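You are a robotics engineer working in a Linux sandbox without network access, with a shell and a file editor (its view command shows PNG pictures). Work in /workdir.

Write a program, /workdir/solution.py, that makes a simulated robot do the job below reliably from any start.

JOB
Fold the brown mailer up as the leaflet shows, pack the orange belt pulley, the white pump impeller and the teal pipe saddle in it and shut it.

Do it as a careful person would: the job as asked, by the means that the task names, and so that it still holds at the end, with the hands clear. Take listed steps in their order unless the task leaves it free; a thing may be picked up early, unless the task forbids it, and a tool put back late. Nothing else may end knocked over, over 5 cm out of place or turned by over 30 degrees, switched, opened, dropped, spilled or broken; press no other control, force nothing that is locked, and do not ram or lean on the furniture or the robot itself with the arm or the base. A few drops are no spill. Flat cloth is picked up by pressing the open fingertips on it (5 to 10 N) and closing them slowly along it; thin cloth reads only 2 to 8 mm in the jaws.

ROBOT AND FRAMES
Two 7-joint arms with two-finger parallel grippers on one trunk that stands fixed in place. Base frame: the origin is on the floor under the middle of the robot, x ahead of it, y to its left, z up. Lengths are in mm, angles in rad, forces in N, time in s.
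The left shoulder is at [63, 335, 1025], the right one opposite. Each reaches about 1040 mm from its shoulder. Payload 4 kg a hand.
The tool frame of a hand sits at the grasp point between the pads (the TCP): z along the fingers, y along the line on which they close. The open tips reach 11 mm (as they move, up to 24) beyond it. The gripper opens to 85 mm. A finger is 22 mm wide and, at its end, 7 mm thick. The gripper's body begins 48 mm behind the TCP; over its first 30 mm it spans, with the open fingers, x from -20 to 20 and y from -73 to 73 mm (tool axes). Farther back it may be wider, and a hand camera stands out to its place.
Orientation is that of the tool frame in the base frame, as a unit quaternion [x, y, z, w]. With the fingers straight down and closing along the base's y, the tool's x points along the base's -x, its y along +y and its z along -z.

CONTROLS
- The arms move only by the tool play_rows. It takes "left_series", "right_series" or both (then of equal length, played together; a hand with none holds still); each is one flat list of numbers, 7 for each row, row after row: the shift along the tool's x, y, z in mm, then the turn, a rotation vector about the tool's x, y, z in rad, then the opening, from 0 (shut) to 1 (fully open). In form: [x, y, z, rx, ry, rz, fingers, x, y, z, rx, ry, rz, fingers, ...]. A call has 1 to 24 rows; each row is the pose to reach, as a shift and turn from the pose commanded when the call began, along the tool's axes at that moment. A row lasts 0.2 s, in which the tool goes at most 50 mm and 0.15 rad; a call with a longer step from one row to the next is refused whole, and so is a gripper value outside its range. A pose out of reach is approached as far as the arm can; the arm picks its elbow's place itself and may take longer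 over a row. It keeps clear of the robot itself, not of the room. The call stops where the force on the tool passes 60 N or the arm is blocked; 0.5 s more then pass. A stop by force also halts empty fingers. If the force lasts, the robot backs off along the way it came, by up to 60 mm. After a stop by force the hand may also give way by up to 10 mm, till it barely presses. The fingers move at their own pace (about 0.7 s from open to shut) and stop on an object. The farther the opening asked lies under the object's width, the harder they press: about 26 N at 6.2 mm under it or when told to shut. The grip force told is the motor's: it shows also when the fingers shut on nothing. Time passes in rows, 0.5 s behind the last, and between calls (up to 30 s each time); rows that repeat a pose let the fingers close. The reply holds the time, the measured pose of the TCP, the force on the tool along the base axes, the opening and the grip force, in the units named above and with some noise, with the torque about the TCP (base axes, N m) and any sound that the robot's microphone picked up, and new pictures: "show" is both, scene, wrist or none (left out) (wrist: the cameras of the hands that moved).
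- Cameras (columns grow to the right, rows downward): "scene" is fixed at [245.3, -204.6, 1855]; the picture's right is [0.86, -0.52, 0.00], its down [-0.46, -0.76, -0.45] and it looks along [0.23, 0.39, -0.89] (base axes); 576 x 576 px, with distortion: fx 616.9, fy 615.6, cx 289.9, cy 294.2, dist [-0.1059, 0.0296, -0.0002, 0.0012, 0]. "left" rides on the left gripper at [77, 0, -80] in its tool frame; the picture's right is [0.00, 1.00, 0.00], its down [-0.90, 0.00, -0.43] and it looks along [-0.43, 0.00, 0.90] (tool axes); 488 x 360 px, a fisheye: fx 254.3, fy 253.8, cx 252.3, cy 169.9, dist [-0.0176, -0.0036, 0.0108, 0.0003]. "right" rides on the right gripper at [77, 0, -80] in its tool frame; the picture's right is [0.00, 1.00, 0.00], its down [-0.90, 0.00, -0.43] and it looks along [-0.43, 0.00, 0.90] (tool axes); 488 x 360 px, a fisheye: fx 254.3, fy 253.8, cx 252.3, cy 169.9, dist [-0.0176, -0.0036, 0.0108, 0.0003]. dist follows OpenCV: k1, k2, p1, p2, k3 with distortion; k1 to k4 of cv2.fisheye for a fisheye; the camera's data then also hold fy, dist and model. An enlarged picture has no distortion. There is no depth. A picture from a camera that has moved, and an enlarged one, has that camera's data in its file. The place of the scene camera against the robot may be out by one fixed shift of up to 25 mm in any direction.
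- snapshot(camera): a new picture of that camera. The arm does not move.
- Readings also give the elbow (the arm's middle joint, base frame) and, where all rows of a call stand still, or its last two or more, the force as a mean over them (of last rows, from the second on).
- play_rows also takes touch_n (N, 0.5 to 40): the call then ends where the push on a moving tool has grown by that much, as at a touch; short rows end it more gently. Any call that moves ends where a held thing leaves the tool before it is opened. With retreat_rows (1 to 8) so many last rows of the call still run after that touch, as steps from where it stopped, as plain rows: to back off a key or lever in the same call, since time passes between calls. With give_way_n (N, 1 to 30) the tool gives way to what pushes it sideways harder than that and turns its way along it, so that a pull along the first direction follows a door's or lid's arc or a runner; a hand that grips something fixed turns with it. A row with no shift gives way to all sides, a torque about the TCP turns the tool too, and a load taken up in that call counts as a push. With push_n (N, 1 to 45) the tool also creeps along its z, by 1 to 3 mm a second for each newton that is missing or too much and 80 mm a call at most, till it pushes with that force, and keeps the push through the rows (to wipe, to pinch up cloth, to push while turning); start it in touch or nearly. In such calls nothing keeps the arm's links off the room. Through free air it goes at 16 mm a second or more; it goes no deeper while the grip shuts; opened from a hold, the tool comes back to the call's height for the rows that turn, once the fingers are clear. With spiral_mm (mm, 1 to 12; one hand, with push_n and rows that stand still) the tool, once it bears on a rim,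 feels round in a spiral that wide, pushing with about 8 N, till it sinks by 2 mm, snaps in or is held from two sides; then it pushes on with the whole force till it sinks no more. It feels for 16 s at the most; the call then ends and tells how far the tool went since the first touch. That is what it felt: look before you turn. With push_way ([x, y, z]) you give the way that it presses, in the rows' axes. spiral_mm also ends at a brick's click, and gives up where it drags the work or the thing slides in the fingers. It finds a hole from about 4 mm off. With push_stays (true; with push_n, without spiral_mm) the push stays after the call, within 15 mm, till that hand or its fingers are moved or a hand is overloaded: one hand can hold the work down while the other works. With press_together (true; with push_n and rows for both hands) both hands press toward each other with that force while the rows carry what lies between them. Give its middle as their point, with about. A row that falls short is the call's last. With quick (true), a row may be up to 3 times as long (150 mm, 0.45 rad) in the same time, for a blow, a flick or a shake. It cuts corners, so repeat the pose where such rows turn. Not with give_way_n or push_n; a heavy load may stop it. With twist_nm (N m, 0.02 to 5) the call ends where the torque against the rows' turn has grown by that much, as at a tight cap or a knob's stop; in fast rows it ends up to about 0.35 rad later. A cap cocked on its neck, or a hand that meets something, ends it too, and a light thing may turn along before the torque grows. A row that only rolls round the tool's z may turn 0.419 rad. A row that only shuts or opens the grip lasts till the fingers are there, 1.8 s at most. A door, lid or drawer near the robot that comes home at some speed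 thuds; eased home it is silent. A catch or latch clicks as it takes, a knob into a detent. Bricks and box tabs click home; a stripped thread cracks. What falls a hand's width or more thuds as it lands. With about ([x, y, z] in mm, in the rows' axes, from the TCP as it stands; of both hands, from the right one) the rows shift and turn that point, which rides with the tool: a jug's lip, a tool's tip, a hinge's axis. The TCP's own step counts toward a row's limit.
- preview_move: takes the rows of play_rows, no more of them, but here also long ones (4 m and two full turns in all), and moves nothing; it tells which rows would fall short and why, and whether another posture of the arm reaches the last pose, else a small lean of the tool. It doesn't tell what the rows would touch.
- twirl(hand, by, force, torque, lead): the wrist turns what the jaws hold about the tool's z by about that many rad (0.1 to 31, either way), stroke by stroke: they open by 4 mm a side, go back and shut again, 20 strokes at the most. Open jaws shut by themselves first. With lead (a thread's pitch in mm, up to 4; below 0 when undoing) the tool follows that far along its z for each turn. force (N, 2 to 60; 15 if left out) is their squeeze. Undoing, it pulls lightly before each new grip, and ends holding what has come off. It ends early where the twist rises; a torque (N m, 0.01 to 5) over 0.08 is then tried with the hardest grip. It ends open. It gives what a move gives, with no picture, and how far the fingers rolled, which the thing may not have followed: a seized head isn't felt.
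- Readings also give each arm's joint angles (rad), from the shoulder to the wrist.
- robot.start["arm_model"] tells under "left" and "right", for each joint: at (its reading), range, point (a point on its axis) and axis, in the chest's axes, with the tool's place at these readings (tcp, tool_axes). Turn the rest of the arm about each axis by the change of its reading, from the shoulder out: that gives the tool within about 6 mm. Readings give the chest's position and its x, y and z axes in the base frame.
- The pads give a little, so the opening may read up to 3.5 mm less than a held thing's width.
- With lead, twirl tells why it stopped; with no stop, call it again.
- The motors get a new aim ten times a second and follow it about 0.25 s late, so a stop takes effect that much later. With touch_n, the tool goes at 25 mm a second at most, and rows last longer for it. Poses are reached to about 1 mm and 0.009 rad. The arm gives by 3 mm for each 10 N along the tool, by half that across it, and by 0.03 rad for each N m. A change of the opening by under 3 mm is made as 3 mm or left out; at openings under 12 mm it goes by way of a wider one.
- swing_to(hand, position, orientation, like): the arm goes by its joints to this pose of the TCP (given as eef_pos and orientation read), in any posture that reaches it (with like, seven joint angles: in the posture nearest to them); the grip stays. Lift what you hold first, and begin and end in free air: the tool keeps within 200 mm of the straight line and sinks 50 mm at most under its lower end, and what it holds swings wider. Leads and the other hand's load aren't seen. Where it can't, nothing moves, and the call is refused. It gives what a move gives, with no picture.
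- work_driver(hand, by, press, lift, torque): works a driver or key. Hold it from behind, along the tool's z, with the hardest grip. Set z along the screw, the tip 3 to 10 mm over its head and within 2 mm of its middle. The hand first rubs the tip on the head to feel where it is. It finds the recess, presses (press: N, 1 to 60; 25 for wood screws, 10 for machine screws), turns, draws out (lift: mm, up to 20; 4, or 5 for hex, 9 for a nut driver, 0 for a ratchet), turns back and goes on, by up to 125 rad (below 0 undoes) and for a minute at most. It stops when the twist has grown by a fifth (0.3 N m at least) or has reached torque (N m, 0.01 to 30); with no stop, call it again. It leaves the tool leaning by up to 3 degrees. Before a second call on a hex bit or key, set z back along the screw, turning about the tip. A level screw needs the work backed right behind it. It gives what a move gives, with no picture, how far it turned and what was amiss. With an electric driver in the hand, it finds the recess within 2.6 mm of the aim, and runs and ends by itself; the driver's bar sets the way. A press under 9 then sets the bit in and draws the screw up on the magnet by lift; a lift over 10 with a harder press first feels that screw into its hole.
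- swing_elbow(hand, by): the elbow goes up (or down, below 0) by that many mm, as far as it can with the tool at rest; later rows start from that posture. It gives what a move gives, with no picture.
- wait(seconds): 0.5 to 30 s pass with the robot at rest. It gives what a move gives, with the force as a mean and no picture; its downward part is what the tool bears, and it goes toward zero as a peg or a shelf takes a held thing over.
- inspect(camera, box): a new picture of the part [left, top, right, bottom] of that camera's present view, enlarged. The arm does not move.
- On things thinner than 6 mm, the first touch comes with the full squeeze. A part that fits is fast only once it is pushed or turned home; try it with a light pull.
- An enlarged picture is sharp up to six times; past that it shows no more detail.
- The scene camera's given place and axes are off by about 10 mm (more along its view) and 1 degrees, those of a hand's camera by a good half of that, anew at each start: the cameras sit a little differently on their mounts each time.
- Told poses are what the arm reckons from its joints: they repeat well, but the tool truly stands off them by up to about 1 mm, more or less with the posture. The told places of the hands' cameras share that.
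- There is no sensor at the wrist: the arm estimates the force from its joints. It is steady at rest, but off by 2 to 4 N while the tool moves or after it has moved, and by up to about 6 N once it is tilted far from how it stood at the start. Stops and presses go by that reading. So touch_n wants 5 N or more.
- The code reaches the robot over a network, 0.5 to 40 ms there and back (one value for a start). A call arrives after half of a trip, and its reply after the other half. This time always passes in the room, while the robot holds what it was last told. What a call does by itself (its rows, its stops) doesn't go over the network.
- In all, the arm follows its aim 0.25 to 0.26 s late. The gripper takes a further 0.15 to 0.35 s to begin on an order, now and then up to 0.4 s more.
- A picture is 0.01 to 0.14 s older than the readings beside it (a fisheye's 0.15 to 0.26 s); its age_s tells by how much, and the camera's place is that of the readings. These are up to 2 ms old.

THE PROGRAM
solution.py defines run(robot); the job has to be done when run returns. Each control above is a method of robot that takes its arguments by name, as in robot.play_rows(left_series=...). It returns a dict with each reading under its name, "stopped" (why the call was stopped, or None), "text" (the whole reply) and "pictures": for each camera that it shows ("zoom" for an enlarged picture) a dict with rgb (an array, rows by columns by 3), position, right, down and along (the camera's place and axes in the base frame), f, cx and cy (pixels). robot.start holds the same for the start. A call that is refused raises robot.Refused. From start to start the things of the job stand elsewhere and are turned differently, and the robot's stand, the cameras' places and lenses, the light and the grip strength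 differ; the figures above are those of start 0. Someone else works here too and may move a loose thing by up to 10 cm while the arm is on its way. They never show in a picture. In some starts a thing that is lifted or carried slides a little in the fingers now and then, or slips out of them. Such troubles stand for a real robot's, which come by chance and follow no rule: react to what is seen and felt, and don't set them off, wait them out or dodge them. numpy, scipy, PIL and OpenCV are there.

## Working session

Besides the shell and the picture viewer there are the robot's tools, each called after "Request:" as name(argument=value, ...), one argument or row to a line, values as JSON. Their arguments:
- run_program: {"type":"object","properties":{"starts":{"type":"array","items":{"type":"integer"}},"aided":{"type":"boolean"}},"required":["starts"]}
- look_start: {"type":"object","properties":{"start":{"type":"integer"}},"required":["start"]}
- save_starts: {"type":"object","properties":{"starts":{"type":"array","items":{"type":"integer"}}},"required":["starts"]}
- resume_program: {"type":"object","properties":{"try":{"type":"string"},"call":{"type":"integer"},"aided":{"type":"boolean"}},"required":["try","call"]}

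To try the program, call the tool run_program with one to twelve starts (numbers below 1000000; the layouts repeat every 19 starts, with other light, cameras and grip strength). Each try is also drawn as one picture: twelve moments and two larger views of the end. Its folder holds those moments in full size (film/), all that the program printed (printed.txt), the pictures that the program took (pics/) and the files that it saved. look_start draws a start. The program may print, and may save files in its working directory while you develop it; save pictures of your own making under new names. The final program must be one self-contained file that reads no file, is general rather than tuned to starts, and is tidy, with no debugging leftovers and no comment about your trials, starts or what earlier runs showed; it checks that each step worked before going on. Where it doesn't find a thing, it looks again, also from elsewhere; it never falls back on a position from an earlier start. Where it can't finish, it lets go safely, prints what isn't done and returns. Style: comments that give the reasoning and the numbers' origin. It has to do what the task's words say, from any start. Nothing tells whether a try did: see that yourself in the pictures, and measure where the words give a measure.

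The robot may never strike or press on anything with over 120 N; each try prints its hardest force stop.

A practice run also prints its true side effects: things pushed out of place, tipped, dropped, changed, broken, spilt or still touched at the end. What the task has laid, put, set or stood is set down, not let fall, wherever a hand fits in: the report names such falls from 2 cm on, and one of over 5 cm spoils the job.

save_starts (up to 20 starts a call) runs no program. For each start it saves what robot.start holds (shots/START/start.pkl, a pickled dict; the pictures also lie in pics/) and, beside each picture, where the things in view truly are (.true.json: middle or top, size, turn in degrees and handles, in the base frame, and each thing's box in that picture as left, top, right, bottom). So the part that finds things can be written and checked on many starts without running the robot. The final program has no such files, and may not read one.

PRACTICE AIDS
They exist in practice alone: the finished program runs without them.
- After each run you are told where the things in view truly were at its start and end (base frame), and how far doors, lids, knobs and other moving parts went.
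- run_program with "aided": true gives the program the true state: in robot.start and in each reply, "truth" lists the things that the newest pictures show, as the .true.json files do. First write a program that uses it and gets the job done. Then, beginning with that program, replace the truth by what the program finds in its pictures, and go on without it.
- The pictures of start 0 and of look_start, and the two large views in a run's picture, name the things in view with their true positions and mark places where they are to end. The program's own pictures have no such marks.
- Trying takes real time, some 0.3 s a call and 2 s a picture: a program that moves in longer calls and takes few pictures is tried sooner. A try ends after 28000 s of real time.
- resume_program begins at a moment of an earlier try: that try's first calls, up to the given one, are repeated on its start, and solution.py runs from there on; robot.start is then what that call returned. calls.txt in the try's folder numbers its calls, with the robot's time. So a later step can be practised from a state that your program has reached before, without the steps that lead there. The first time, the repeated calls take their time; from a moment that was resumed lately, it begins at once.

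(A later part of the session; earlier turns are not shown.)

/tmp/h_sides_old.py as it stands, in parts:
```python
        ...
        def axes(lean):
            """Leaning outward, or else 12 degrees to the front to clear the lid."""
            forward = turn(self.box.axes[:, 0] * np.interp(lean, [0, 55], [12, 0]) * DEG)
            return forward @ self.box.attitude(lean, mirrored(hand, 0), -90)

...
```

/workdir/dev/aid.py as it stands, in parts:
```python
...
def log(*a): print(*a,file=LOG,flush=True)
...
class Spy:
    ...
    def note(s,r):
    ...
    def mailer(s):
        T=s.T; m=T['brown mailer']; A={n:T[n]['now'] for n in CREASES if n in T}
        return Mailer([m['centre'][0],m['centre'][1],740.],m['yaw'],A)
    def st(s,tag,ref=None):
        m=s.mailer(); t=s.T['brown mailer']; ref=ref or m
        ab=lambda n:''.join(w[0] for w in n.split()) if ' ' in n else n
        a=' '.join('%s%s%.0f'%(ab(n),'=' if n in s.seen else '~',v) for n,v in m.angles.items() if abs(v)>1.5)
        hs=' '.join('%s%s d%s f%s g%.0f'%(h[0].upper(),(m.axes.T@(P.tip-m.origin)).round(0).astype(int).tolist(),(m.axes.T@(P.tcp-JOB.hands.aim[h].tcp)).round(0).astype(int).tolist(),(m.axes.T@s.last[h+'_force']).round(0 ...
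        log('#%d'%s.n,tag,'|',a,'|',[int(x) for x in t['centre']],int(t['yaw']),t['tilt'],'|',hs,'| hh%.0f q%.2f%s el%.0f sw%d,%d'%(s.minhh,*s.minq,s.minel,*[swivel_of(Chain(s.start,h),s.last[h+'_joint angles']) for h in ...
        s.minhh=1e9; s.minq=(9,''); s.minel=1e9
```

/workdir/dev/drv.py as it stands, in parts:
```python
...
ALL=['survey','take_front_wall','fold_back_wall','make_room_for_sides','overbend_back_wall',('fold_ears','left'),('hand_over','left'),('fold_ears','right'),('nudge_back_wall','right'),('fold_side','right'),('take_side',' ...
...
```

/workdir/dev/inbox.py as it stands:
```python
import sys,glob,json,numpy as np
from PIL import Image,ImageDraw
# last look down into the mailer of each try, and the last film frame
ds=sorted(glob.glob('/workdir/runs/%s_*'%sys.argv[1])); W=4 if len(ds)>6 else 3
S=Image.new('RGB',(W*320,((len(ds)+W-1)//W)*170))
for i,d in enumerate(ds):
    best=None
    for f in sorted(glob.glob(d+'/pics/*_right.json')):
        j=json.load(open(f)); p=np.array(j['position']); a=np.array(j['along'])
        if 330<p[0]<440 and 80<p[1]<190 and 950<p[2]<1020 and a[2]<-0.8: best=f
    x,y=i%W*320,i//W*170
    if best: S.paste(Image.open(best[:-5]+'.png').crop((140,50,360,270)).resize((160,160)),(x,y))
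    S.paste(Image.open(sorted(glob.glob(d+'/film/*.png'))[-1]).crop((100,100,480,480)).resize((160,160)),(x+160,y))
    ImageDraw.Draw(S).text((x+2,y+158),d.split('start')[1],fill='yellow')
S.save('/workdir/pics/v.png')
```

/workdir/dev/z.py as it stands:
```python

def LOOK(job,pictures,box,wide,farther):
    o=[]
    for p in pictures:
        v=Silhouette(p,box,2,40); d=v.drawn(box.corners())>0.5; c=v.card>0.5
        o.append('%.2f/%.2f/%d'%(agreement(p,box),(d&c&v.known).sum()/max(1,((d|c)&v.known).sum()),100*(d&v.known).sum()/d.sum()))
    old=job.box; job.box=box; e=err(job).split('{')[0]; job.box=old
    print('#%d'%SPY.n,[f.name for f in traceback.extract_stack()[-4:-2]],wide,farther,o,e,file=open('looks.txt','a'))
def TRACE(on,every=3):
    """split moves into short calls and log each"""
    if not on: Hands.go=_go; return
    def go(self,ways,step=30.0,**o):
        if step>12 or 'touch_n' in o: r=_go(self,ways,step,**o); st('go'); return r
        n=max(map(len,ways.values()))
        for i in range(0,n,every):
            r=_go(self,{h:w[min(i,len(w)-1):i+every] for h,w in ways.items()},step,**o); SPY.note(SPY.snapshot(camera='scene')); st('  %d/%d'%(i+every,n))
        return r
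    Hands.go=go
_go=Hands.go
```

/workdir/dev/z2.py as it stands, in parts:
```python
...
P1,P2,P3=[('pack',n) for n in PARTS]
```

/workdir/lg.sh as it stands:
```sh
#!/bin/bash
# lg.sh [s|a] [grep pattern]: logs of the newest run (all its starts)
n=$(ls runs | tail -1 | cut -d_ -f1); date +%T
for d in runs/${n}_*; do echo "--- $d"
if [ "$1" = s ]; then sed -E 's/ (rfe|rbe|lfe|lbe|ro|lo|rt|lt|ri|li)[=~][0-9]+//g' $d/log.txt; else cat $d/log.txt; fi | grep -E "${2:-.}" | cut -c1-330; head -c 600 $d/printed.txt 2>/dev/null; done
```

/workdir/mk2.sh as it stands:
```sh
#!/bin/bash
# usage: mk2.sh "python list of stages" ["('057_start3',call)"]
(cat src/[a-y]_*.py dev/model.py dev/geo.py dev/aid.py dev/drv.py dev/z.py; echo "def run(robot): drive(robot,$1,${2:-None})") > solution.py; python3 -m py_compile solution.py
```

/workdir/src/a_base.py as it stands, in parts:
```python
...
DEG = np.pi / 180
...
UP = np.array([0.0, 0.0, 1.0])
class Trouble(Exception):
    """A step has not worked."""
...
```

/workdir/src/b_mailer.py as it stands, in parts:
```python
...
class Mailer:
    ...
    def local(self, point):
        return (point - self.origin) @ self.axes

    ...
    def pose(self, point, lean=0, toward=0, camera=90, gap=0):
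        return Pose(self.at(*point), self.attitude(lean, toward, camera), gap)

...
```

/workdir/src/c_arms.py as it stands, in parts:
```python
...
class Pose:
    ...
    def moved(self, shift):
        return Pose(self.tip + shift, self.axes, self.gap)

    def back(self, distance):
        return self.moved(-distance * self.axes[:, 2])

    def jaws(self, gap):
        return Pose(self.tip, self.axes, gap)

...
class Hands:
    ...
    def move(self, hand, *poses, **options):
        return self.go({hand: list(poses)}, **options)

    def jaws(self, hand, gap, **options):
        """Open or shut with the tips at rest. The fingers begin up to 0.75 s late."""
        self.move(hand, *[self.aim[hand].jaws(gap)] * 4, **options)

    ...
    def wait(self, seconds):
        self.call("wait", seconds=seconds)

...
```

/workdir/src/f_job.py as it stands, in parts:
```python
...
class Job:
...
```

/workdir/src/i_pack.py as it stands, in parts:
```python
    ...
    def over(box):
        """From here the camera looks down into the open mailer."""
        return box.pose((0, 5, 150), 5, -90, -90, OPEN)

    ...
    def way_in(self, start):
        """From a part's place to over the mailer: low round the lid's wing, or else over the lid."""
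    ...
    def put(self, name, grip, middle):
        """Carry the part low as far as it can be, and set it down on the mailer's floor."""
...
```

```bash
cd /workdir && cp solution.py solution_097.py; python3 dev/inbox.py 097; cp pics/v.png pics/v097.png; ls runs/097_start794618/pics | grep png | tr '\n' ' '; sed -n 212,245p runs/097_start794618/calls.txt | tr '\n' ';'
```

```text
000_left.png 000_right.png 000_scene.png 008_right.png 010_left.png 018_right.png 023_right.png 028_right.png 036_left.png 041_left.png 046_left.png 065_right.png 067_left.png 074_right.png 076_left.png 092_left.png 113_left.png 128_left.png 144_left.png 161_right.png 176_right.png 188_right.png 215_right.png 228_left.png 260_right.png 266_right.png 280_right.png 285_right.png 290_right.png 299_right.png 306_right.png 311_right.png 317_right.png 325_right.png 332_right.png 340_left.png 349_right.png 361_right.png 367_right.png 376_right.png 382_right.png 395_left.png 403_left.png 409_left.png 421_right.png 433_right.png 212 506.2 s play_rows;213 508.9 s play_rows;214 511.2 s play_rows;215 512.7 s play_rows;216 515.0 s play_rows;217 515.7 s play_rows;218 520.3 s swing_to;219 521.4 s play_rows;220 522.4 s wait;221 522.4 s snapshot;222 527.6 s swing_to;223 528.3 s play_rows;224 529.9 s play_rows;225 531.0 s wait;226 531.0 s snapshot;227 532.8 s play_rows;228 534.5 s play_rows;229 536.0 s play_rows;230 537.2 s play_rows;231 542.7 s play_rows;232 544.0 s play_rows;233 545.5 s play_rows;234 548.2 s play_rows;235 551.3 s swing_to;236 552.2 s play_rows;237 555.7 s play_rows;238 556.7 s wait;239 556.7 s snapshot;240 558.6 s play_rows;241 563.2 s swing_to;242 563.9 s play_rows;243 564.9 s wait;244 564.9 s snapshot;245 568.6 s swing_to;
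```

View /workdir/pics/v097.png

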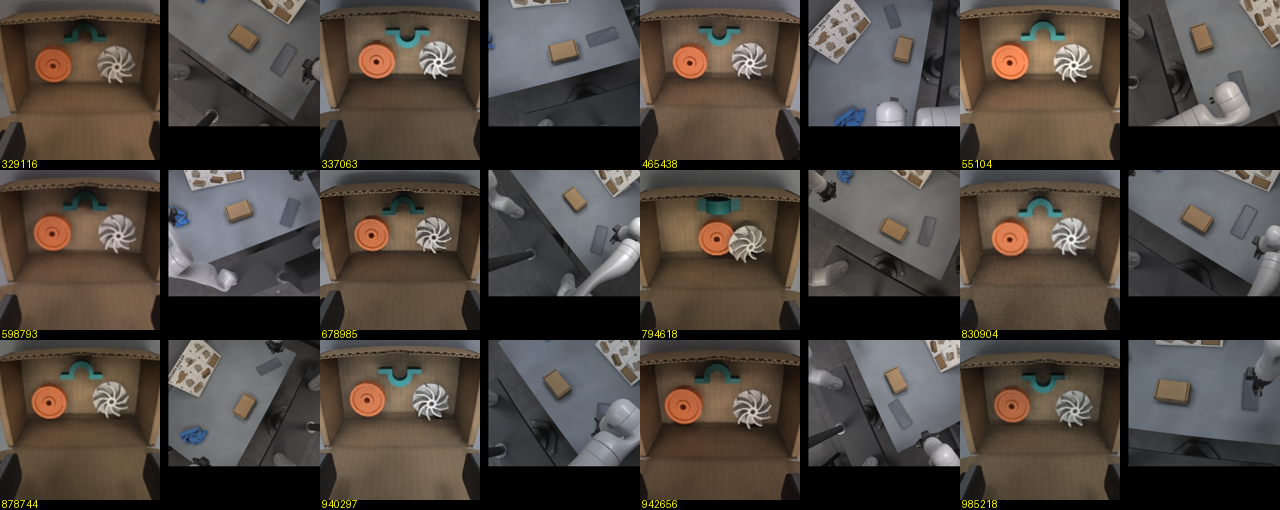

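```bash
cd /workdir && ./mk2.sh ALL && grep -n "def DROP" -A25 dev/z2.py | head -60
```

```text
1:def DROP(where):
2-    """the next put() loses its part: where = fraction of way_in, or 'shove' (left hand shifts the mailer after the look)"""
3-    def stage(job):
4-        hands=job.hands; put=Job.put; look=Job.look
5-        def once(self,name,grip,middle):
6-            Job.put=put
7-            if where=='shove':
8-                def shoved(self,*a,**k):
9-                    Job.look=look; r=look(self,*a,**k); b=self.box
10-                    self.ready('left',b.pose((-110,0,25),55,180,90))
11-                    hands.move('left',b.pose((-130,0,25),55,180,90),step=30); hands.move('left',b.pose((-10,0,25),55,180,90),step=8)
12-                    hands.move('left',b.pose((-130,0,25),55,180,90),step=30); self.retire('left'); return r
13-                Job.look=shoved; return put(self,name,grip,middle)
14-            way=self.way_in(hands.aim['right']); hands.move('right',*way[:where],step=30)
15-            g=hands.aim['right'].gap; hands.jaws('right',g+18,loose=True); hands.wait(1); hands.jaws('right',g,loose=True)
16-            SPY.note(SPY.snapshot(camera='scene')); log('dropped',name,SPY.T[name]['centre'],SPY.T[name].get('tilt'))
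17-            raise Trouble('left the tool (test)')
18-        Job.put=once
19-    return stage
20-P1,P2,P3=[('pack',n) for n in PARTS]
```

Request:
run_program(
  starts=[794618],
  aided=true,
)

```text
start 794618: the program ran to its end; ended at 862 s after 387 calls; force stops 0; side effects: none; picture: runs/098_start794618/film.png
truly, at the start (base frame, mm): brown mailer middle [462.0, 342.0, 741.0], turned -117.0 degrees; orange belt pulley middle [661.0, -88.0, 752.0], turned 99.0 degrees; brown mailer inside top [466.0, 340.0, 743.0], turned -117.0 degrees; white pump impeller middle [592.0, -99.0, 752.0], turned 99.0 degrees; teal pipe saddle middle [524.0, -110.0, 752.0], turned 99.0 degrees; grey order tray middle [592.0, -99.0, 744.0], turned 99.0 degrees; brown mailer left back ear middle [586.0, 399.0, 741.0], turned to 0.0 degrees (shut 90.0, open 0.0); brown mailer left outer wall middle [518.0, 451.0, 741.0], turned to -0.0 degrees (shut 90.0, open 0.0); brown mailer left wall top middle [536.0, 484.0, 741.0], turned to -0.0 degrees (shut 90.0, open 0.0); brown mailer back wall middle [538.0, 302.0, 741.0], turned to -0.0 degrees (shut 90.0, open 0.0); brown mailer left inner wall middle [553.0, 516.0, 741.0], turned to -0.0 degrees (shut 90.0, open 0.0); brown mailer left front ear middle [437.0, 476.0, 741.0], turned to -0.0 degrees (shut 90.0, open 0.0); brown mailer left lid wing middle [659.0, 354.0, 741.0], turned to 0.0 degrees (shut 90.0, open 0.0); brown mailer front wall middle [386.0, 381.0, 741.0], turned to 0.0 degrees (shut 90.0, open 0.0); brown mailer lid middle [612.0, 264.0, 741.0], turned to -0.0 degrees (shut 90.0, open 0.0); brown mailer right back ear middle [487.0, 208.0, 741.0], turned to 0.0 degrees (shut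 90.0, open 0.0)
truly, at the end (base frame, mm): brown mailer middle [481.0, 120.0, 741.0], turned -91.0 degrees; orange belt pulley middle [495.0, 81.0, 751.0], turned 154.0 degrees; brown mailer inside top [485.0, 120.0, 743.0], turned -91.0 degrees; teal pipe saddle middle [465.0, 123.0, 751.0], turned -91.0 degrees; grey order tray middle [592.0, -99.0, 744.0], turned 99.0 degrees; brown mailer right wall top middle [480.0, 35.0, 809.0], turned to 90.9 degrees (shut 90.0, open 0.0); brown mailer left wall top middle [482.0, 206.0, 809.0], turned to 92.8 degrees (shut 90.0, open 0.0); brown mailer right outer wall middle [479.0, 32.0, 776.0], turned to 89.6 degrees (shut 90.0, open 0.0); brown mailer left outer wall middle [482.0, 209.0, 776.0], turned to 89.6 degrees (shut 90.0, open 0.0); brown mailer right lid wing middle [482.0, 43.0, 782.0], turned to 89.1 degrees (shut 90.0, open 0.0); brown mailer left lid wing middle [484.0, 198.0, 782.0], turned to 89.1 degrees (shut 90.0, open 0.0); brown mailer right front ear middle [450.0, 36.0, 774.0], turned to 89.4 degrees (shut 90.0, open 0.0); brown mailer right inner wall middle [480.0, 39.0, 776.0], turned to 88.5 degrees (shut 90.0, open 0.0); brown mailer left inner wall middle [482.0, 202.0, 776.0], turned to 86.5 degrees (shut 90.0, open 0.0); blue cloth middle [713.0, 715.0, 763.0], its own corners [[637.0, 739.0, 741.0], [644.0, 626.0, 747.0], [791.0, 749.0, 741.0], [698.0, 777.0, 758.0]], 21% lying open
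truly, parts that move: brown mailer left back ear turns from 90 (shut) to 0 (open) degrees: 0 at the start, -48.5 to 155.8 on the way, 89.5 at the end; brown mailer left outer wall turns from 90 (shut) to 0 (open) degrees: -0 at the start, -0 to 90.3 on the way, 89.6 at the end; brown mailer left wall top turns from 90 (shut) to 0 (open) degrees: -0 at the start, -0 to 98.4 on the way, 92.8 at the end; brown mailer back wall turns from 90 (shut) to 0 (open) degrees: -0 at the start, -0.5 to 153.7 on the way, 91.1 at the end; brown mailer left inner wall turns from 90 (shut) to 0 (open) degrees: -0 at the start, -0 to 110.2 on the way, 86.5 at the end; brown mailer left front ear turns from 90 (shut) to 0 (open) degrees: -0 at the start, -0 to 155.8 on the way, 89.4 at the end; brown mailer left lid wing turns from 90 (shut) to 0 (open) degrees: 0 at the start, 0 to 152 on the way, 89.1 at the end; brown mailer front wall turns from 90 (shut) to 0 (open) degrees: 0 at the start, -18.1 to 90.9 on the way, 89.3 at the end
The mailer is folded, packed and shut.
```

```bash
cd /workdir && cat > solution.py <<'E'
import numpy as np
from scipy.spatial.transform import Rotation
def run(robot):
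    s=robot.start
    print([l for l in s['text'].split('\n') if not l.startswith(('left','chest','right joint','right_joint','right_elbow'))])
    r=robot.snapshot(camera='scene')
    R=Rotation.from_quat(s['right_orientation']).as_matrix()
    for t in r.get('truth') or []:
        if 'pulley' in t['name']: print(t['centre'],t.get('tilt'),'in tool axes',((np.array(t['centre'])-s['right_eef_pos'])@R).round(1))
    r=robot.snapshot(camera='right')
    for t in r.get('truth') or []:
        if 'pulley' in t['name']: print(t['centre'],t.get('tilt'),'in tool axes',((np.array(t['centre'])-s['right_eef_pos'])@R).round(1))
E
```

```text
(no output)
```

Request:
resume_program(
  try="097_start794618",
  call=230,
  aided=true,
)

```text
start 794618: the program ran to its end; ended at 537 s after 2 calls; force stops 0; side effects: order pulley is still touched; picture: runs/099_start794618/film.png
truly, at the start (base frame, mm): brown mailer middle [462.0, 342.0, 741.0], turned -117.0 degrees; orange belt pulley middle [661.0, -88.0, 752.0], turned 99.0 degrees; brown mailer inside top [466.0, 340.0, 743.0], turned -117.0 degrees; white pump impeller middle [592.0, -99.0, 752.0], turned 99.0 degrees; teal pipe saddle middle [524.0, -110.0, 752.0], turned 99.0 degrees; grey order tray middle [592.0, -99.0, 744.0], turned 99.0 degrees; brown mailer left back ear middle [586.0, 399.0, 741.0], turned to 0.0 degrees (shut 90.0, open 0.0); brown mailer left outer wall middle [518.0, 451.0, 741.0], turned to -0.0 degrees (shut 90.0, open 0.0); brown mailer left wall top middle [536.0, 484.0, 741.0], turned to -0.0 degrees (shut 90.0, open 0.0); brown mailer back wall middle [538.0, 302.0, 741.0], turned to -0.0 degrees (shut 90.0, open 0.0); brown mailer left inner wall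 middle [553.0, 516.0, 741.0], turned to -0.0 degrees (shut 90.0, open 0.0); brown mailer left front ear middle [437.0, 476.0, 741.0], turned to -0.0 degrees (shut 90.0, open 0.0); brown mailer left lid wing middle [659.0, 354.0, 741.0], turned to 0.0 degrees (shut 90.0, open 0.0); brown mailer front wall middle [386.0, 381.0, 741.0], turned to 0.0 degrees (shut 90.0, open 0.0); brown mailer lid middle [612.0, 264.0, 741.0], turned to -0.0 degrees (shut 90.0, open 0.0); brown mailer right back ear middle [487.0, 208.0, 741.0], turned to 0.0 degrees (shut 90.0, open 0.0)
truly, at the end (base frame, mm): brown mailer middle [479.0, 123.0, 742.0], turned -90.0 degrees; orange belt pulley middle [664.0, -87.0, 789.0], turned 99.0 degrees; brown mailer inside top [483.0, 123.0, 743.0], turned -90.0 degrees; white pump impeller middle [592.0, -99.0, 752.0], turned 99.0 degrees; teal pipe saddle middle [524.0, -110.0, 752.0], turned 99.0 degrees; grey order tray middle [592.0, -99.0, 744.0], turned 99.0 degrees; brown mailer right lid wing middle [542.0, 21.0, 858.0], turned to 0.1 degrees (shut 90.0, open 0.0); brown mailer right back ear middle [509.0, 38.0, 774.0], turned to 89.4 degrees (shut 90.0, open 0.0); brown mailer right wall top middle [480.0, 38.0, 810.0], turned to 90.0 degrees (shut 90.0, open 0.0); brown mailer right outer wall middle [480.0, 35.0, 776.0], turned to 89.6 degrees (shut 90.0, open 0.0); brown mailer right inner wall middle [480.0, 42.0, 776.0], turned to 89.4 degrees (shut 90.0, open 0.0); brown mailer lid middle [541.0, 123.0, 858.0], turned to -10.7 degrees (shut 90.0, open 0.0); brown mailer right front ear middle [450.0, 38.0, 774.0], turned to 89.4 degrees (shut 90.0, open 0.0); brown mailer back wall middle [531.0, 123.0, 776.0], turned to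 89.3 degrees (shut 90.0, open 0.0); brown mailer tuck flap middle [558.0, 123.0, 937.0], turned to -1.0 degrees (shut 90.0, open 0.0); brown mailer front wall middle [427.0, 123.0, 775.0], turned to 89.4 degrees (shut 90.0, open 0.0)
truly, parts that move: brown mailer left back ear turns from 90 (shut) to 0 (open) degrees: 0 at the start, -45.5 to 158 on the way, 89.4 at the end; brown mailer left outer wall turns from 90 (shut) to 0 (open) degrees: -0 at the start, -0 to 90 on the way, 89.6 at the end; brown mailer left wall top turns from 90 (shut) to 0 (open) degrees: -0 at the start, -0 to 98.4 on the way, 94.8 at the end; brown mailer back wall turns from 90 (shut) to 0 (open) degrees: -0 at the start, -0.4 to 152.9 on the way, 89.3 at the end; brown mailer left inner wall turns from 90 (shut) to 0 (open) degrees: -0 at the start, -0 to 99.5 on the way, 84.6 at the end; brown mailer left front ear turns from 90 (shut) to 0 (open) degrees: -0 at the start, -0 to 154.8 on the way, 89.4 at the end; brown mailer left lid wing turns from 90 (shut) to 0 (open) degrees: 0 at the start, 0 to 1.4 on the way, 1.1 at the end; brown mailer front wall turns from 90 (shut) to 0 (open) degrees: 0 at the start, -16.5 to 90.8 on the way, 89.4 at the end
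['clock: 537.2', 'right_eef_pos: [664.5, -87.8, 809.1]', 'right_orientation: [0.498, 0.867, 0.0, -0.001]', 'right_force: [-0.7, 1.0, 3.5]', 'right_moment: [0.02, -0.03, 0.0]', 'right_grip_width: 46.0', 'right_gripper_force: 28.7']
[664.0, -87.0, 789.0] 0 in tool axes [ 0.9 -0.  20.1]
[664.0, -87.0, 789.0] 0 in tool axes [ 0.9 -0.  20.1]
```

Request:
resume_program(
  try="097_start794618",
  call=231,
  aided=true,
)

```text
start 794618: the program ran to its end; ended at 543 s after 2 calls; force stops 0; side effects: order pulley is still touched; picture: runs/100_start794618/film.png
truly, at the start (base frame, mm): brown mailer middle [462.0, 342.0, 741.0], turned -117.0 degrees; orange belt pulley middle [661.0, -88.0, 752.0], turned 99.0 degrees; brown mailer inside top [466.0, 340.0, 743.0], turned -117.0 degrees; white pump impeller middle [592.0, -99.0, 752.0], turned 99.0 degrees; teal pipe saddle middle [524.0, -110.0, 752.0], turned 99.0 degrees; grey order tray middle [592.0, -99.0, 744.0], turned 99.0 degrees; brown mailer left back ear middle [586.0, 399.0, 741.0], turned to 0.0 degrees (shut 90.0, open 0.0); brown mailer left outer wall middle [518.0, 451.0, 741.0], turned to -0.0 degrees (shut 90.0, open 0.0); brown mailer left wall top middle [536.0, 484.0, 741.0], turned to -0.0 degrees (shut 90.0, open 0.0); brown mailer back wall middle [538.0, 302.0, 741.0], turned to -0.0 degrees (shut 90.0, open 0.0); brown mailer left inner wall middle [553.0, 516.0, 741.0], turned to -0.0 degrees (shut 90.0, open 0.0); brown mailer left front ear middle [437.0, 476.0, 741.0], turned to -0.0 degrees (shut 90.0, open 0.0); brown mailer left lid wing middle [659.0, 354.0, 741.0], turned to 0.0 degrees (shut 90.0, open 0.0); brown mailer front wall middle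 [386.0, 381.0, 741.0], turned to 0.0 degrees (shut 90.0, open 0.0); brown mailer lid middle [612.0, 264.0, 741.0], turned to -0.0 degrees (shut 90.0, open 0.0); brown mailer right back ear middle [487.0, 208.0, 741.0], turned to 0.0 degrees (shut 90.0, open 0.0)
truly, at the end (base frame, mm): brown mailer middle [479.0, 123.0, 742.0], turned -90.0 degrees; orange belt pulley middle [484.0, 119.0, 892.0], turned 158.0 degrees; brown mailer inside top [483.0, 123.0, 743.0], turned -90.0 degrees; white pump impeller middle [592.0, -99.0, 752.0], turned 99.0 degrees; teal pipe saddle middle [524.0, -110.0, 752.0], turned 99.0 degrees; brown mailer tuck flap middle [558.0, 123.0, 937.0], turned to -1.0 degrees (shut 90.0, open 0.0); brown mailer lid middle [541.0, 123.0, 858.0], turned to -10.7 degrees (shut 90.0, open 0.0); brown mailer right lid wing middle [542.0, 21.0, 858.0], turned to 0.1 degrees (shut 90.0, open 0.0); brown mailer right wall top middle [480.0, 38.0, 810.0], turned to 90.0 degrees (shut 90.0, open 0.0); brown mailer left lid wing middle [541.0, 225.0, 858.0], turned to 1.1 degrees (shut 90.0, open 0.0); brown mailer left wall top middle [479.0, 208.0, 809.0], turned to 94.8 degrees (shut 90.0, open 0.0); brown mailer back wall middle [531.0, 123.0, 776.0], turned to 89.3 degrees (shut 90.0, open 0.0); brown mailer front wall middle [427.0, 123.0, 775.0], turned to 89.4 degrees (shut 90.0, open 0.0); brown mailer right inner wall middle [480.0, 42.0, 776.0], turned to 89.4 degrees (shut 90.0, open 0.0); brown mailer right outer wall middle [480.0, 35.0, 776.0], turned to 89.6 degrees (shut 90.0, open 0.0); brown mailer left inner wall middle [479.0, 205.0, 776.0], turned to 84.6 degrees (shut 90.0, open 0.0)
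truly, parts that move: brown mailer left back ear turns from 90 (shut) to 0 (open) degrees: 0 at the start, 0 to 0 on the way, 0 at the end; brown mailer left outer wall turns from 90 (shut) to 0 (open) degrees: -0 at the start, -0 to 89.6 on the way, 89.6 at the end; brown mailer left wall top turns from 90 (shut) to 0 (open) degrees: -0 at the start, -0 to 94.8 on the way, 94.8 at the end; brown mailer back wall turns from 90 (shut) to 0 (open) degrees: -0 at the start, -0 to 89.3 on the way, 89.3 at the end; brown mailer left inner wall turns from 90 (shut) to 0 (open) degrees: -0 at the start, -0 to 84.6 on the way, 84.6 at the end; brown mailer left front ear turns from 90 (shut) to 0 (open) degrees: -0 at the start, -0 to -0 on the way, -0 at the end; brown mailer left lid wing turns from 90 (shut) to 0 (open) degrees: 0 at the start, 0 to 1.1 on the way, 1.1 at the end; brown mailer front wall turns from 90 (shut) to 0 (open) degrees: 0 at the start, 0 to 89.4 on the way, 89.4 at the end
['clock: 542.5', 'right_eef_pos: [483.0, 119.4, 912.5]', 'right_orientation: [0.001, 0.999, 0.0, 0.046]', 'right_force: [-1.5, -0.1, 0.6]', 'right_moment: [-0.02, -0.21, 0.08]', 'right_grip_width: 46.0', 'right_gripper_force: 28.7']
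[484.0, 119.0, 892.0] 5 in tool axes [ 0.9 -0.4 20.5]
[484.0, 119.0, 892.0] 5 in tool axes [ 0.9 -0.4 20.5]
```

Request:
resume_program(
  try="097_start794618",
  call=232,
)

```text
start 794618: the program ran to its end; ended at 544 s after 2 calls; force stops 0; side effects: order pulley was dropped, not set down; orange belt pulley was let fall 14 cm into its place; picture: runs/101_start794618/film.png
truly, at the start (base frame, mm): brown mailer middle [462.0, 342.0, 741.0], turned -117.0 degrees; orange belt pulley middle [661.0, -88.0, 752.0], turned 99.0 degrees; brown mailer inside top [466.0, 340.0, 743.0], turned -117.0 degrees; white pump impeller middle [592.0, -99.0, 752.0], turned 99.0 degrees; teal pipe saddle middle [524.0, -110.0, 752.0], turned 99.0 degrees; grey order tray middle [592.0, -99.0, 744.0], turned 99.0 degrees; brown mailer left back ear middle [586.0, 399.0, 741.0], turned to 0.0 degrees (shut 90.0, open 0.0); brown mailer left outer wall middle [518.0, 451.0, 741.0], turned to -0.0 degrees (shut 90.0, open 0.0); brown mailer left wall top middle [536.0, 484.0, 741.0], turned to -0.0 degrees (shut 90.0, open 0.0); brown mailer back wall middle [538.0, 302.0, 741.0], turned to -0.0 degrees (shut 90.0, open 0.0); brown mailer left inner wall middle [553.0, 516.0, 741.0], turned to -0.0 degrees (shut 90.0, open 0.0); brown mailer left front ear middle [437.0, 476.0, 741.0], turned to -0.0 degrees (shut 90.0, open 0.0); brown mailer left lid wing middle [659.0, 354.0, 741.0], turned to 0.0 degrees (shut 90.0, open 0.0); brown mailer front wall middle [386.0, 381.0, 741.0], turned to 0.0 degrees (shut 90.0, open 0.0); brown mailer lid middle [612.0, 264.0, 741.0], turned to -0.0 degrees (shut 90.0, open 0.0); brown mailer right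 back ear middle [487.0, 208.0, 741.0], turned to 0.0 degrees (shut 90.0, open 0.0)
truly, at the end (base frame, mm): brown mailer middle [479.0, 123.0, 741.0], turned -90.0 degrees; orange belt pulley middle [488.0, 121.0, 751.0], turned 156.0 degrees; brown mailer inside top [483.0, 123.0, 743.0], turned -90.0 degrees; white pump impeller middle [592.0, -99.0, 752.0], turned 99.0 degrees; teal pipe saddle middle [524.0, -110.0, 752.0], turned 99.0 degrees; brown mailer lid middle [541.0, 123.0, 858.0], turned to -10.7 degrees (shut 90.0, open 0.0); brown mailer tuck flap middle [558.0, 123.0, 937.0], turned to -1.0 degrees (shut 90.0, open 0.0); brown mailer right lid wing middle [542.0, 21.0, 858.0], turned to 0.1 degrees (shut 90.0, open 0.0); brown mailer right wall top middle [480.0, 38.0, 810.0], turned to 90.0 degrees (shut 90.0, open 0.0); brown mailer left lid wing middle [541.0, 225.0, 858.0], turned to 1.1 degrees (shut 90.0, open 0.0); brown mailer left wall top middle [479.0, 208.0, 809.0], turned to 94.8 degrees (shut 90.0, open 0.0); brown mailer back wall middle [531.0, 123.0, 776.0], turned to 89.3 degrees (shut 90.0, open 0.0); brown mailer front wall middle [427.0, 123.0, 775.0], turned to 89.4 degrees (shut 90.0, open 0.0); brown mailer right inner wall middle [480.0, 42.0, 776.0], turned to 89.4 degrees (shut 90.0, open 0.0); brown mailer right outer wall middle [480.0, 35.0, 776.0], turned to 89.6 degrees (shut 90.0, open 0.0); brown mailer left inner wall middle [479.0, 205.0, 776.0], turned to 84.6 degrees (shut 90.0, open 0.0)
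truly, parts that move: brown mailer left back ear turns from 90 (shut) to 0 (open) degrees: 0 at the start, 0 to 0 on the way, 0 at the end; brown mailer left outer wall turns from 90 (shut) to 0 (open) degrees: -0 at the start, -0 to 89.6 on the way, 89.6 at the end; brown mailer left wall top turns from 90 (shut) to 0 (open) degrees: -0 at the start, -0 to 94.8 on the way, 94.8 at the end; brown mailer back wall turns from 90 (shut) to 0 (open) degrees: -0 at the start, -0 to 89.3 on the way, 89.3 at the end; brown mailer left inner wall turns from 90 (shut) to 0 (open) degrees: -0 at the start, -0 to 84.6 on the way, 84.6 at the end; brown mailer left front ear turns from 90 (shut) to 0 (open) degrees: -0 at the start, -0 to -0 on the way, -0 at the end; brown mailer left lid wing turns from 90 (shut) to 0 (open) degrees: 0 at the start, 0 to 1.1 on the way, 1.1 at the end; brown mailer front wall turns from 90 (shut) to 0 (open) degrees: 0 at the start, 0 to 89.4 on the way, 89.4 at the end
['clock: 543.8', 'right_eef_pos: [482.9, 119.6, 911.5]', 'right_orientation: [0.001, 0.999, 0.002, 0.045]', 'right_force: [-2.1, 0.7, 1.0]', 'right_mean force: [-2.04, 0.69, 1.01]', 'right_moment: [0.13, -0.21, -0.06]', 'right_grip_width: 48.4', 'right_gripper_force: 0.0', 'heard: thud']
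```

```bash
cd /workdir; ls runs/098_start794618/state_* | tr '\n' ' '; grep "== make_room_for_packing" runs/098_start794618/log.txt | cut -c1-60; cat >> dev/z2.py <<'E'

def DROP2(u,v,z=90):
    """the next put() loses its part over (u,v)"""
    def stage(job):
        hands=job.hands; put=Job.put
        def once(self,name,grip,middle):
            Job.put=put
            g=hands.aim['right'].gap
            hands.move('right',*self.way_in(hands.aim['right']),self.box.pose((u,v,z),15,-90,-90,g),step=30)
            hands.jaws('right',g+18,loose=True); hands.wait(1); hands.jaws('right',g,loose=True)
            SPY.note(SPY.snapshot(camera='right')); m=SPY.mailer(); log('dropped',name,m.local(np.array(SPY.T[name]['centre'])),SPY.T[name].get('tilt'))
            raise Trouble('left the tool (test)')
        Job.put=once
    return stage
REST=ALL[ALL.index(P3)+1:]
E
sed -i 's#dev/drv.py dev/z.py;#dev/drv.py dev/z.py dev/z2.py;#' mk2.sh; cat mk2.sh
```

```text
runs/098_start794618/state_115.pkl runs/098_start794618/state_124.pkl runs/098_start794618/state_143.pkl runs/098_start794618/state_148.pkl runs/098_start794618/state_173.pkl runs/098_start794618/state_182.pkl runs/098_start794618/state_185.pkl runs/098_start794618/state_209.pkl runs/098_start794618/state_215.pkl runs/098_start794618/state_239.pkl runs/098_start794618/state_264.pkl runs/098_start794618/state_289.pkl runs/098_start794618/state_290.pkl runs/098_start794618/state_299.pkl runs/098_start794618/state_316.pkl runs/098_start794618/state_330.pkl runs/098_start794618/state_339.pkl runs/098_start794618/state_342.pkl runs/098_start794618/state_356.pkl runs/098_start794618/state_364.pkl runs/098_start794618/state_367.pkl runs/098_start794618/state_385.pkl runs/098_start794618/state_386.pkl runs/098_start794618/state_387.pkl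 runs/098_start794618/state_41.pkl runs/098_start794618/state_73.pkl runs/098_start794618/state_82.pkl runs/098_start794618/state_83.pkl runs/098_start794618/state_96.pkl #215 == make_room_for_packing 7s err [0.0, 0.0, -0.3] 0.0 {'
#!/bin/bash
# usage: mk2.sh "python list of stages" ["('057_start3',call)"]
(cat src/[a-y]_*.py dev/model.py dev/geo.py dev/aid.py dev/drv.py dev/z.py dev/z2.py; echo "def run(robot): drive(robot,$1,${2:-None})") > solution.py; python3 -m py_compile solution.py
```

```bash
cd /workdir && ./mk2.sh "[DROP2(55,0),P1,P2,P3]+REST" "('098_start794618',215)"
```

```text
(no output)
```

Request:
resume_program(
  try="098_start794618",
  call=215,
  aided=true,
)

```text
start 794618: the program ran to its end; ended at 867 s after 175 calls; force stops 0; side effects: order pulley was dropped, not set down; orange belt pulley was let fall 8 cm into its place; picture: runs/102_start794618/film.png
truly, at the start (base frame, mm): brown mailer middle [462.0, 342.0, 741.0], turned -117.0 degrees; orange belt pulley middle [661.0, -88.0, 752.0], turned 99.0 degrees; brown mailer inside top [466.0, 340.0, 743.0], turned -117.0 degrees; white pump impeller middle [592.0, -99.0, 752.0], turned 99.0 degrees; teal pipe saddle middle [524.0, -110.0, 752.0], turned 99.0 degrees; grey order tray middle [592.0, -99.0, 744.0], turned 99.0 degrees; brown mailer left back ear middle [586.0, 399.0, 741.0], turned to 0.0 degrees (shut 90.0, open 0.0); brown mailer left outer wall middle [518.0, 451.0, 741.0], turned to -0.0 degrees (shut 90.0, open 0.0); brown mailer left wall top middle [536.0, 484.0, 741.0], turned to -0.0 degrees (shut 90.0, open 0.0); brown mailer back wall middle [538.0, 302.0, 741.0], turned to -0.0 degrees (shut 90.0, open 0.0); brown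 mailer left inner wall middle [553.0, 516.0, 741.0], turned to -0.0 degrees (shut 90.0, open 0.0); brown mailer left front ear middle [437.0, 476.0, 741.0], turned to -0.0 degrees (shut 90.0, open 0.0); brown mailer left lid wing middle [659.0, 354.0, 741.0], turned to 0.0 degrees (shut 90.0, open 0.0); brown mailer front wall middle [386.0, 381.0, 741.0], turned to 0.0 degrees (shut 90.0, open 0.0); brown mailer lid middle [612.0, 264.0, 741.0], turned to -0.0 degrees (shut 90.0, open 0.0); brown mailer right back ear middle [487.0, 208.0, 741.0], turned to 0.0 degrees (shut 90.0, open 0.0)
truly, at the end (base frame, mm): brown mailer middle [481.0, 119.0, 741.0], turned -91.0 degrees; orange belt pulley middle [480.0, 63.0, 751.0], turned 156.0 degrees; brown mailer inside top [485.0, 119.0, 743.0], turned -91.0 degrees; teal pipe saddle middle [462.0, 122.0, 751.0], turned -91.0 degrees; grey order tray middle [592.0, -99.0, 744.0], turned 99.0 degrees; brown mailer right wall top middle [480.0, 34.0, 809.0], turned to 91.2 degrees (shut 90.0, open 0.0); brown mailer left wall top middle [482.0, 204.0, 809.0], turned to 92.8 degrees (shut 90.0, open 0.0); brown mailer right lid wing middle [477.0, 42.0, 794.0], turned to 89.1 degrees (shut 90.0, open 0.0); brown mailer left lid wing middle [479.0, 196.0, 794.0], turned to 89.4 degrees (shut 90.0, open 0.0); brown mailer left outer wall middle [482.0, 208.0, 776.0], turned to 89.6 degrees (shut 90.0, open 0.0); brown mailer right front ear middle [451.0, 34.0, 774.0], turned to 89.5 degrees (shut 90.0, open 0.0); brown mailer right inner wall middle [480.0, 38.0, 776.0], turned to 88.2 degrees (shut 90.0, open 0.0); brown mailer left inner wall middle [482.0, 200.0, 776.0], turned to 86.6 degrees (shut 90.0, open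 0.0); blue cloth middle [713.0, 715.0, 763.0], its own corners [[637.0, 739.0, 741.0], [644.0, 626.0, 747.0], [791.0, 749.0, 741.0], [698.0, 777.0, 758.0]], 21% lying open; brown mailer lid middle [482.0, 119.0, 818.0], turned to 78.9 degrees (shut 90.0, open 0.0)
truly, parts that move: brown mailer left back ear turns from 90 (shut) to 0 (open) degrees: 0 at the start, -48.5 to 155.8 on the way, 89.5 at the end; brown mailer left outer wall turns from 90 (shut) to 0 (open) degrees: -0 at the start, -0 to 90.4 on the way, 89.6 at the end; brown mailer left wall top turns from 90 (shut) to 0 (open) degrees: -0 at the start, -0 to 98.4 on the way, 92.8 at the end; brown mailer back wall turns from 90 (shut) to 0 (open) degrees: -0 at the start, -0.5 to 153.7 on the way, 91.1 at the end; brown mailer left inner wall turns from 90 (shut) to 0 (open) degrees: -0 at the start, -0 to 110.2 on the way, 86.6 at the end; brown mailer left front ear turns from 90 (shut) to 0 (open) degrees: -0 at the start, -0 to 155.8 on the way, 89.5 at the end; brown mailer left lid wing turns from 90 (shut) to 0 (open) degrees: 0 at the start, 0 to 154.3 on the way, 89.4 at the end; brown mailer front wall turns from 90 (shut) to 0 (open) degrees: 0 at the start, -18.1 to 90.9 on the way, 89.7 at the end
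orange belt pulley: left the tool (test)
```

```bash
cd /workdir && ./lg.sh a "dropped|in box|pressed|shut|FAILED|Trouble" | sed -E 's/ (rfe|rbe|lfe|lbe|ro|lo|rt|lt|ri|li)[=~][0-9]+//g' | cut -c1-260
```

```text
10:34:16
--- runs/102_start794618
dropped orange belt pulley [55. -1. 11.] 0
#243 in box [56.7 -2.1 11. ] true [55. -1. 11.] | front=89 back=89 lid=-12 | [480, 120, 742] -90 0 | R[0,5,151] d[0,0,1] f[-2,-1,2] g85 L[-496,-30,290] d[0,0,0] f[-2,1,0] g0 | hh381 q0.10r7 el1279 sw36,-24
#268 in box [-42.2  15.3  11. ] true [-42.  19.  11.] | front=89 back=89 lid=-12 | [480, 120, 742] -90 0 | R[-2,7,150] d[0,0,0] f[-1,-1,0] g85 L[-496,-30,289] d[0,0,0] f[-2,1,-2] g0 | hh380 q0.56l6 el1204 sw44,-24
#293 in box [ -2.6 -20.   11. ] true [ -2. -19.  11.] | front=89 back=89 lid=-12 | [480, 119, 742] -90 0 | R[-3,5,150] d[-1,-1,0] f[-1,-2,3] g85 L[-497,-30,289] d[0,0,0] f[-2,1,0] g0 | hh379 q0.56l6 el1163 sw56,-24
#382 pressed | front=90 back~90 lid=80 tuck=99 rw=89 lw=90 | [481, 119, 741] -91 0 | R[10,-29,77] d[-1,7,10] f[0,4,15] g58 L[-95,0,68] d[0,3,14] f[-3,-2,31] g0 | hh31 q0.39r6 el1273 sw-12,16
#387 shut? err [-0.9, -3.0, -0.3] 0.8 {'lid': 13, 'tuck': -10} | front=90 back=91 lid=79 tuck=99 rw=89 lw=89 | [481, 119, 741] -91 0 | R[155,8,219] d[-1,0,-1] f[-3,1,3] g0 L[-94,1,68] d[0,4,14] f[-2,-1,31] g0 | hh32 q0.62l4 el1305 sw1,16
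#388 == shut_lid 33s err [-0.9, -3.0, -0.3] 0.8 {'lid': 13, 'tuck': -10} | front=90 back~91 lid=79 tuck=99 rw=89 lw=89 | [481, 119, 741] -91 0 | R[155,9,219] d[-1,1,-1] f[-2,0,3] g0 L[-123,-4,168] d[0,0,-1] f[-2,0,1] g0 | hh266 q0.73r4 el1404 sw1,13
orange belt pulley: left the tool (test)
```

```bash
cd /workdir
for f in runs/079_*/log.txt runs/096*/log.txt runs/098*/log.txt runs/102*/log.txt; do grep -E "^#3[5-9][0-9] pressed|^#4[0-9][0-9] pressed" $f | sed -E 's/.* (lid[=~][0-9]+).*\| (R\[.*) L\[.*/\1 \2/'; done; grep "== pack" runs/102*/log.txt | cut -c1-40
cat >> dev/z2.py <<'E'

def DRAG(name,goal,press=2.0):
    def stage(job):
        hands=job.hands
        def where(tag):
            SPY.note(SPY.snapshot(camera='right')); m=SPY.mailer(); st('%s %s tilt %s'%(tag,m.local(np.array(SPY.T[name]['centre'])),SPY.T[name].get('tilt'))); return m.local(np.array(SPY.T[name]['centre']))
        at=where('before'); mid=(at[:2]+goal)/2
        lean=np.array([-0.56*mid[0],-0.75*max(mid[1],0)])
        p=job.box.pose((at[0],at[1],19),np.linalg.norm(lean),np.arctan2(lean[1],lean[0])/DEG,-90,0)
        hands.move('right',p.back(95),p.back(20),step=20)
        log(hands.move('right',p.moved(-8*UP),step=3,touch_n=6)); where('touched')
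        p=hands.aim['right'].moved(-press*UP); hands.move('right',p); where('pressed')
        hands.move('right',p.moved(job.box.axes[:,:2]@(goal-at[:2])),step=4); where('dragged')
        hands.move('right',hands.aim['right'].back(95),job.over(job.box),step=15); where('after')
    return stage
E
./mk2.sh "[DRAG('orange belt pulley',np.array([38,15.])),DRAG('orange belt pulley',np.array([0,10.]),1.0),DRAG('orange belt pulley',np.array([38,15.]),3.0)]" "('102_start794618',243)"
```

```text
lid=92 R[11,-31,68] d[1,2,1] f[0,1,5] g57
lid=92 R[10,-34,69] d[0,1,2] f[0,0,4] g57
lid=92 R[11,-34,69] d[1,0,2] f[0,-2,1] g57
lid=92 R[13,-33,69] d[1,1,2] f[-1,-1,3] g56
lid=92 R[11,-33,68] d[1,2,2] f[-1,-2,4] g56
lid=92 R[9,-34,68] d[0,1,1] f[-1,0,3] g57
lid=92 R[10,-37,68] d[0,0,1] f[1,2,3] g57
lid=92 R[8,-34,68] d[0,1,2] f[-1,-1,4] g57
lid=91 R[11,-34,68] d[-1,1,1] f[1,-2,3] g56
lid=92 R[10,-34,69] d[0,1,1] f[-1,0,5] g57
lid=92 R[13,-33,69] d[1,1,2] f[1,-1,5] g56
lid=92 R[11,-36,68] d[1,1,2] f[-2,1,7] g56
lid=92 R[10,-35,69] d[0,1,2] f[-1,1,5] g57
lid=80 R[10,-29,77] d[-1,7,10] f[0,4,15] g58
#243 == pack orange belt pulley 22s err 
#268 == pack white pump impeller 23s err
#293 == pack teal pipe saddle 21s err [-
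```

Request:
resume_program(
  try="102_start794618",
  call=243,
  aided=true,
)

```text
start 794618: the program ran to its end; ended at 583 s after 30 calls; force stops 0; side effects: order pulley was dropped, not set down; orange belt pulley was let fall 8 cm into its place; picture: runs/103_start794618/film.png
truly, at the start (base frame, mm): brown mailer middle [462.0, 342.0, 741.0], turned -117.0 degrees; orange belt pulley middle [661.0, -88.0, 752.0], turned 99.0 degrees; brown mailer inside top [466.0, 340.0, 743.0], turned -117.0 degrees; white pump impeller middle [592.0, -99.0, 752.0], turned 99.0 degrees; teal pipe saddle middle [524.0, -110.0, 752.0], turned 99.0 degrees; grey order tray middle [592.0, -99.0, 744.0], turned 99.0 degrees; brown mailer left back ear middle [586.0, 399.0, 741.0], turned to 0.0 degrees (shut 90.0, open 0.0); brown mailer left outer wall middle [518.0, 451.0, 741.0], turned to -0.0 degrees (shut 90.0, open 0.0); brown mailer left wall top middle [536.0, 484.0, 741.0], turned to -0.0 degrees (shut 90.0, open 0.0); brown mailer back wall middle [538.0, 302.0, 741.0], turned to -0.0 degrees (shut 90.0, open 0.0); brown mailer left inner wall middle [553.0, 516.0, 741.0], turned to -0.0 degrees (shut 90.0, open 0.0); brown mailer left front ear middle [437.0, 476.0, 741.0], turned to -0.0 degrees (shut 90.0, open 0.0); brown mailer left lid wing middle [659.0, 354.0, 741.0], turned to 0.0 degrees (shut 90.0, open 0.0); brown mailer front wall middle [386.0, 381.0, 741.0], turned to 0.0 degrees (shut 90.0, open 0.0); brown mailer lid middle [612.0, 264.0, 741.0], turned to -0.0 degrees (shut 90.0, open 0.0); brown mailer right back ear middle [487.0, 208.0, 741.0], turned to 0.0 degrees (shut 90.0, open 0.0)
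truly, at the end (base frame, mm): brown mailer middle [480.0, 120.0, 742.0], turned -90.0 degrees; orange belt pulley middle [493.0, 87.0, 751.0], turned 156.0 degrees; brown mailer inside top [484.0, 120.0, 743.0], turned -90.0 degrees; white pump impeller middle [592.0, -99.0, 752.0], turned 99.0 degrees; teal pipe saddle middle [524.0, -110.0, 752.0], turned 99.0 degrees; brown mailer lid middle [543.0, 120.0, 858.0], turned to -11.5 degrees (shut 90.0, open 0.0); brown mailer tuck flap middle [560.0, 120.0, 937.0], turned to -1.0 degrees (shut 90.0, open 0.0); brown mailer left lid wing middle [542.0, 222.0, 858.0], turned to 1.1 degrees (shut 90.0, open 0.0); brown mailer left wall top middle [480.0, 205.0, 809.0], turned to 94.8 degrees (shut 90.0, open 0.0); brown mailer right wall top middle [480.0, 35.0, 809.0], turned to 93.1 degrees (shut 90.0, open 0.0); brown mailer right lid wing middle [543.0, 18.0, 858.0], turned to 0.1 degrees (shut 90.0, open 0.0); brown mailer back wall middle [532.0, 120.0, 776.0], turned to 89.3 degrees (shut 90.0, open 0.0); brown mailer front wall middle [428.0, 120.0, 775.0], turned to 89.4 degrees (shut 90.0, open 0.0); brown mailer left inner wall middle [480.0, 201.0, 776.0], turned to 84.6 degrees (shut 90.0, open 0.0); brown mailer right inner wall middle [480.0, 38.0, 776.0], turned to 86.3 degrees (shut 90.0, open 0.0); brown mailer left outer wall middle [480.0, 208.0, 776.0], turned to 89.6 degrees (shut 90.0, open 0.0)
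truly, parts that move: brown mailer left back ear turns from 90 (shut) to 0 (open) degrees: 0 at the start, 0 to 0 on the way, 0 at the end; brown mailer left outer wall turns from 90 (shut) to 0 (open) degrees: -0 at the start, -0 to 89.6 on the way, 89.6 at the end; brown mailer left wall top turns from 90 (shut) to 0 (open) degrees: -0 at the start, -0 to 94.9 on the way, 94.8 at the end; brown mailer back wall turns from 90 (shut) to 0 (open) degrees: -0 at the start, -0 to 89.3 on the way, 89.3 at the end; brown mailer left inner wall turns from 90 (shut) to 0 (open) degrees: -0 at the start, -0 to 84.6 on the way, 84.6 at the end; brown mailer left front ear turns from 90 (shut) to 0 (open) degrees: -0 at the start, -0 to 89.4 on the way, 89.4 at the end; brown mailer left lid wing turns from 90 (shut) to 0 (open) degrees: 0 at the start, 0 to 1.1 on the way, 1.1 at the end; brown mailer front wall turns from 90 (shut) to 0 (open) degrees: 0 at the start, 0 to 89.4 on the way, 89.4 at the end
```

```bash
cd /workdir; ./lg.sh a | sed -E 's/ (rfe|rbe|lfe|lbe|ro|lo|rt|lt|ri|li|front|back|lid|tuck)[=~]-?[0-9]+//g; s/ L\[.*//' | cut -c1-200
```

```text
10:36:26
--- runs/103_start794618
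   #0 taken
#244 before [55. -0. 11.] tilt 0 | | [480, 120, 742] -90 0 | R[0,4,150] d[0,-1,1] f[-1,0,0] g85
True
#247 touched [56. -0. 11.] tilt 0 | | [480, 120, 742] -90 0 | R[49,-1,22] d[0,0,0] f[1,1,3] g0
#249 pressed [56. -0. 11.] tilt 0 | | [480, 120, 741] -90 0 | R[49,-1,22] d[0,0,2] f[2,1,6] g0
#251 dragged [43. 13. 11.] tilt 0 | | [480, 120, 741] -90 0 | R[33,14,22] d[0,0,2] f[0,-2,8] g0
#253 after [43. 13. 11.] tilt 0 | | [480, 120, 742] -90 0 | R[-1,7,150] d[0,1,0] f[-2,-1,1] g85
#254 before [43. 13. 11.] tilt 0 | | [480, 120, 742] -90 0 | R[-1,7,150] d[0,1,0] f[-2,-1,1] g85
True
#257 touched [43. 13. 11.] tilt 0 | | [480, 120, 741] -90 0 | R[40,13,21] d[0,0,0] f[-2,-1,3] g0
#259 pressed [42. 13. 11.] tilt 0 | | [480, 120, 741] -90 0 | R[40,13,21] d[0,0,1] f[-1,-1,4] g0
#261 dragged [11. 11. 12.] tilt 3 | | [480, 120, 741] -90 0 | R[-3,9,21] d[0,-1,1] f[0,-2,6] g0
#263 after [11. 11. 11.] tilt 0 | | [480, 120, 742] -90 0 | R[-1,5,150] d[0,-1,0] f[-1,-2,1] g85
#264 before [11. 11. 11.] tilt 0 | | [480, 120, 742] -90 0 | R[-1,5,150] d[0,-1,0] f[-1,-2,1] g85
True
#267 touched [11. 11. 11.] tilt 0 | | [480, 120, 741] -90 0 | R[8,10,22] d[0,0,0] f[-1,0,3] g0
#269 pressed [11. 11. 11.] tilt 0 | | [480, 120, 741] -90 0 | R[8,10,22] d[0,0,3] f[0,-1,6] g0
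#271 dragged [32. 14. 11.] tilt 0 | | [480, 120, 741] -90 0 | R[32,13,22] d[-3,-1,3] f[-4,-1,7] g0
#273 after [33. 13. 11.] tilt 0 | | [480, 120, 742] -90 0 | R[-2,5,149] d[-1,-1,0] f[-2,0,0] g85
```

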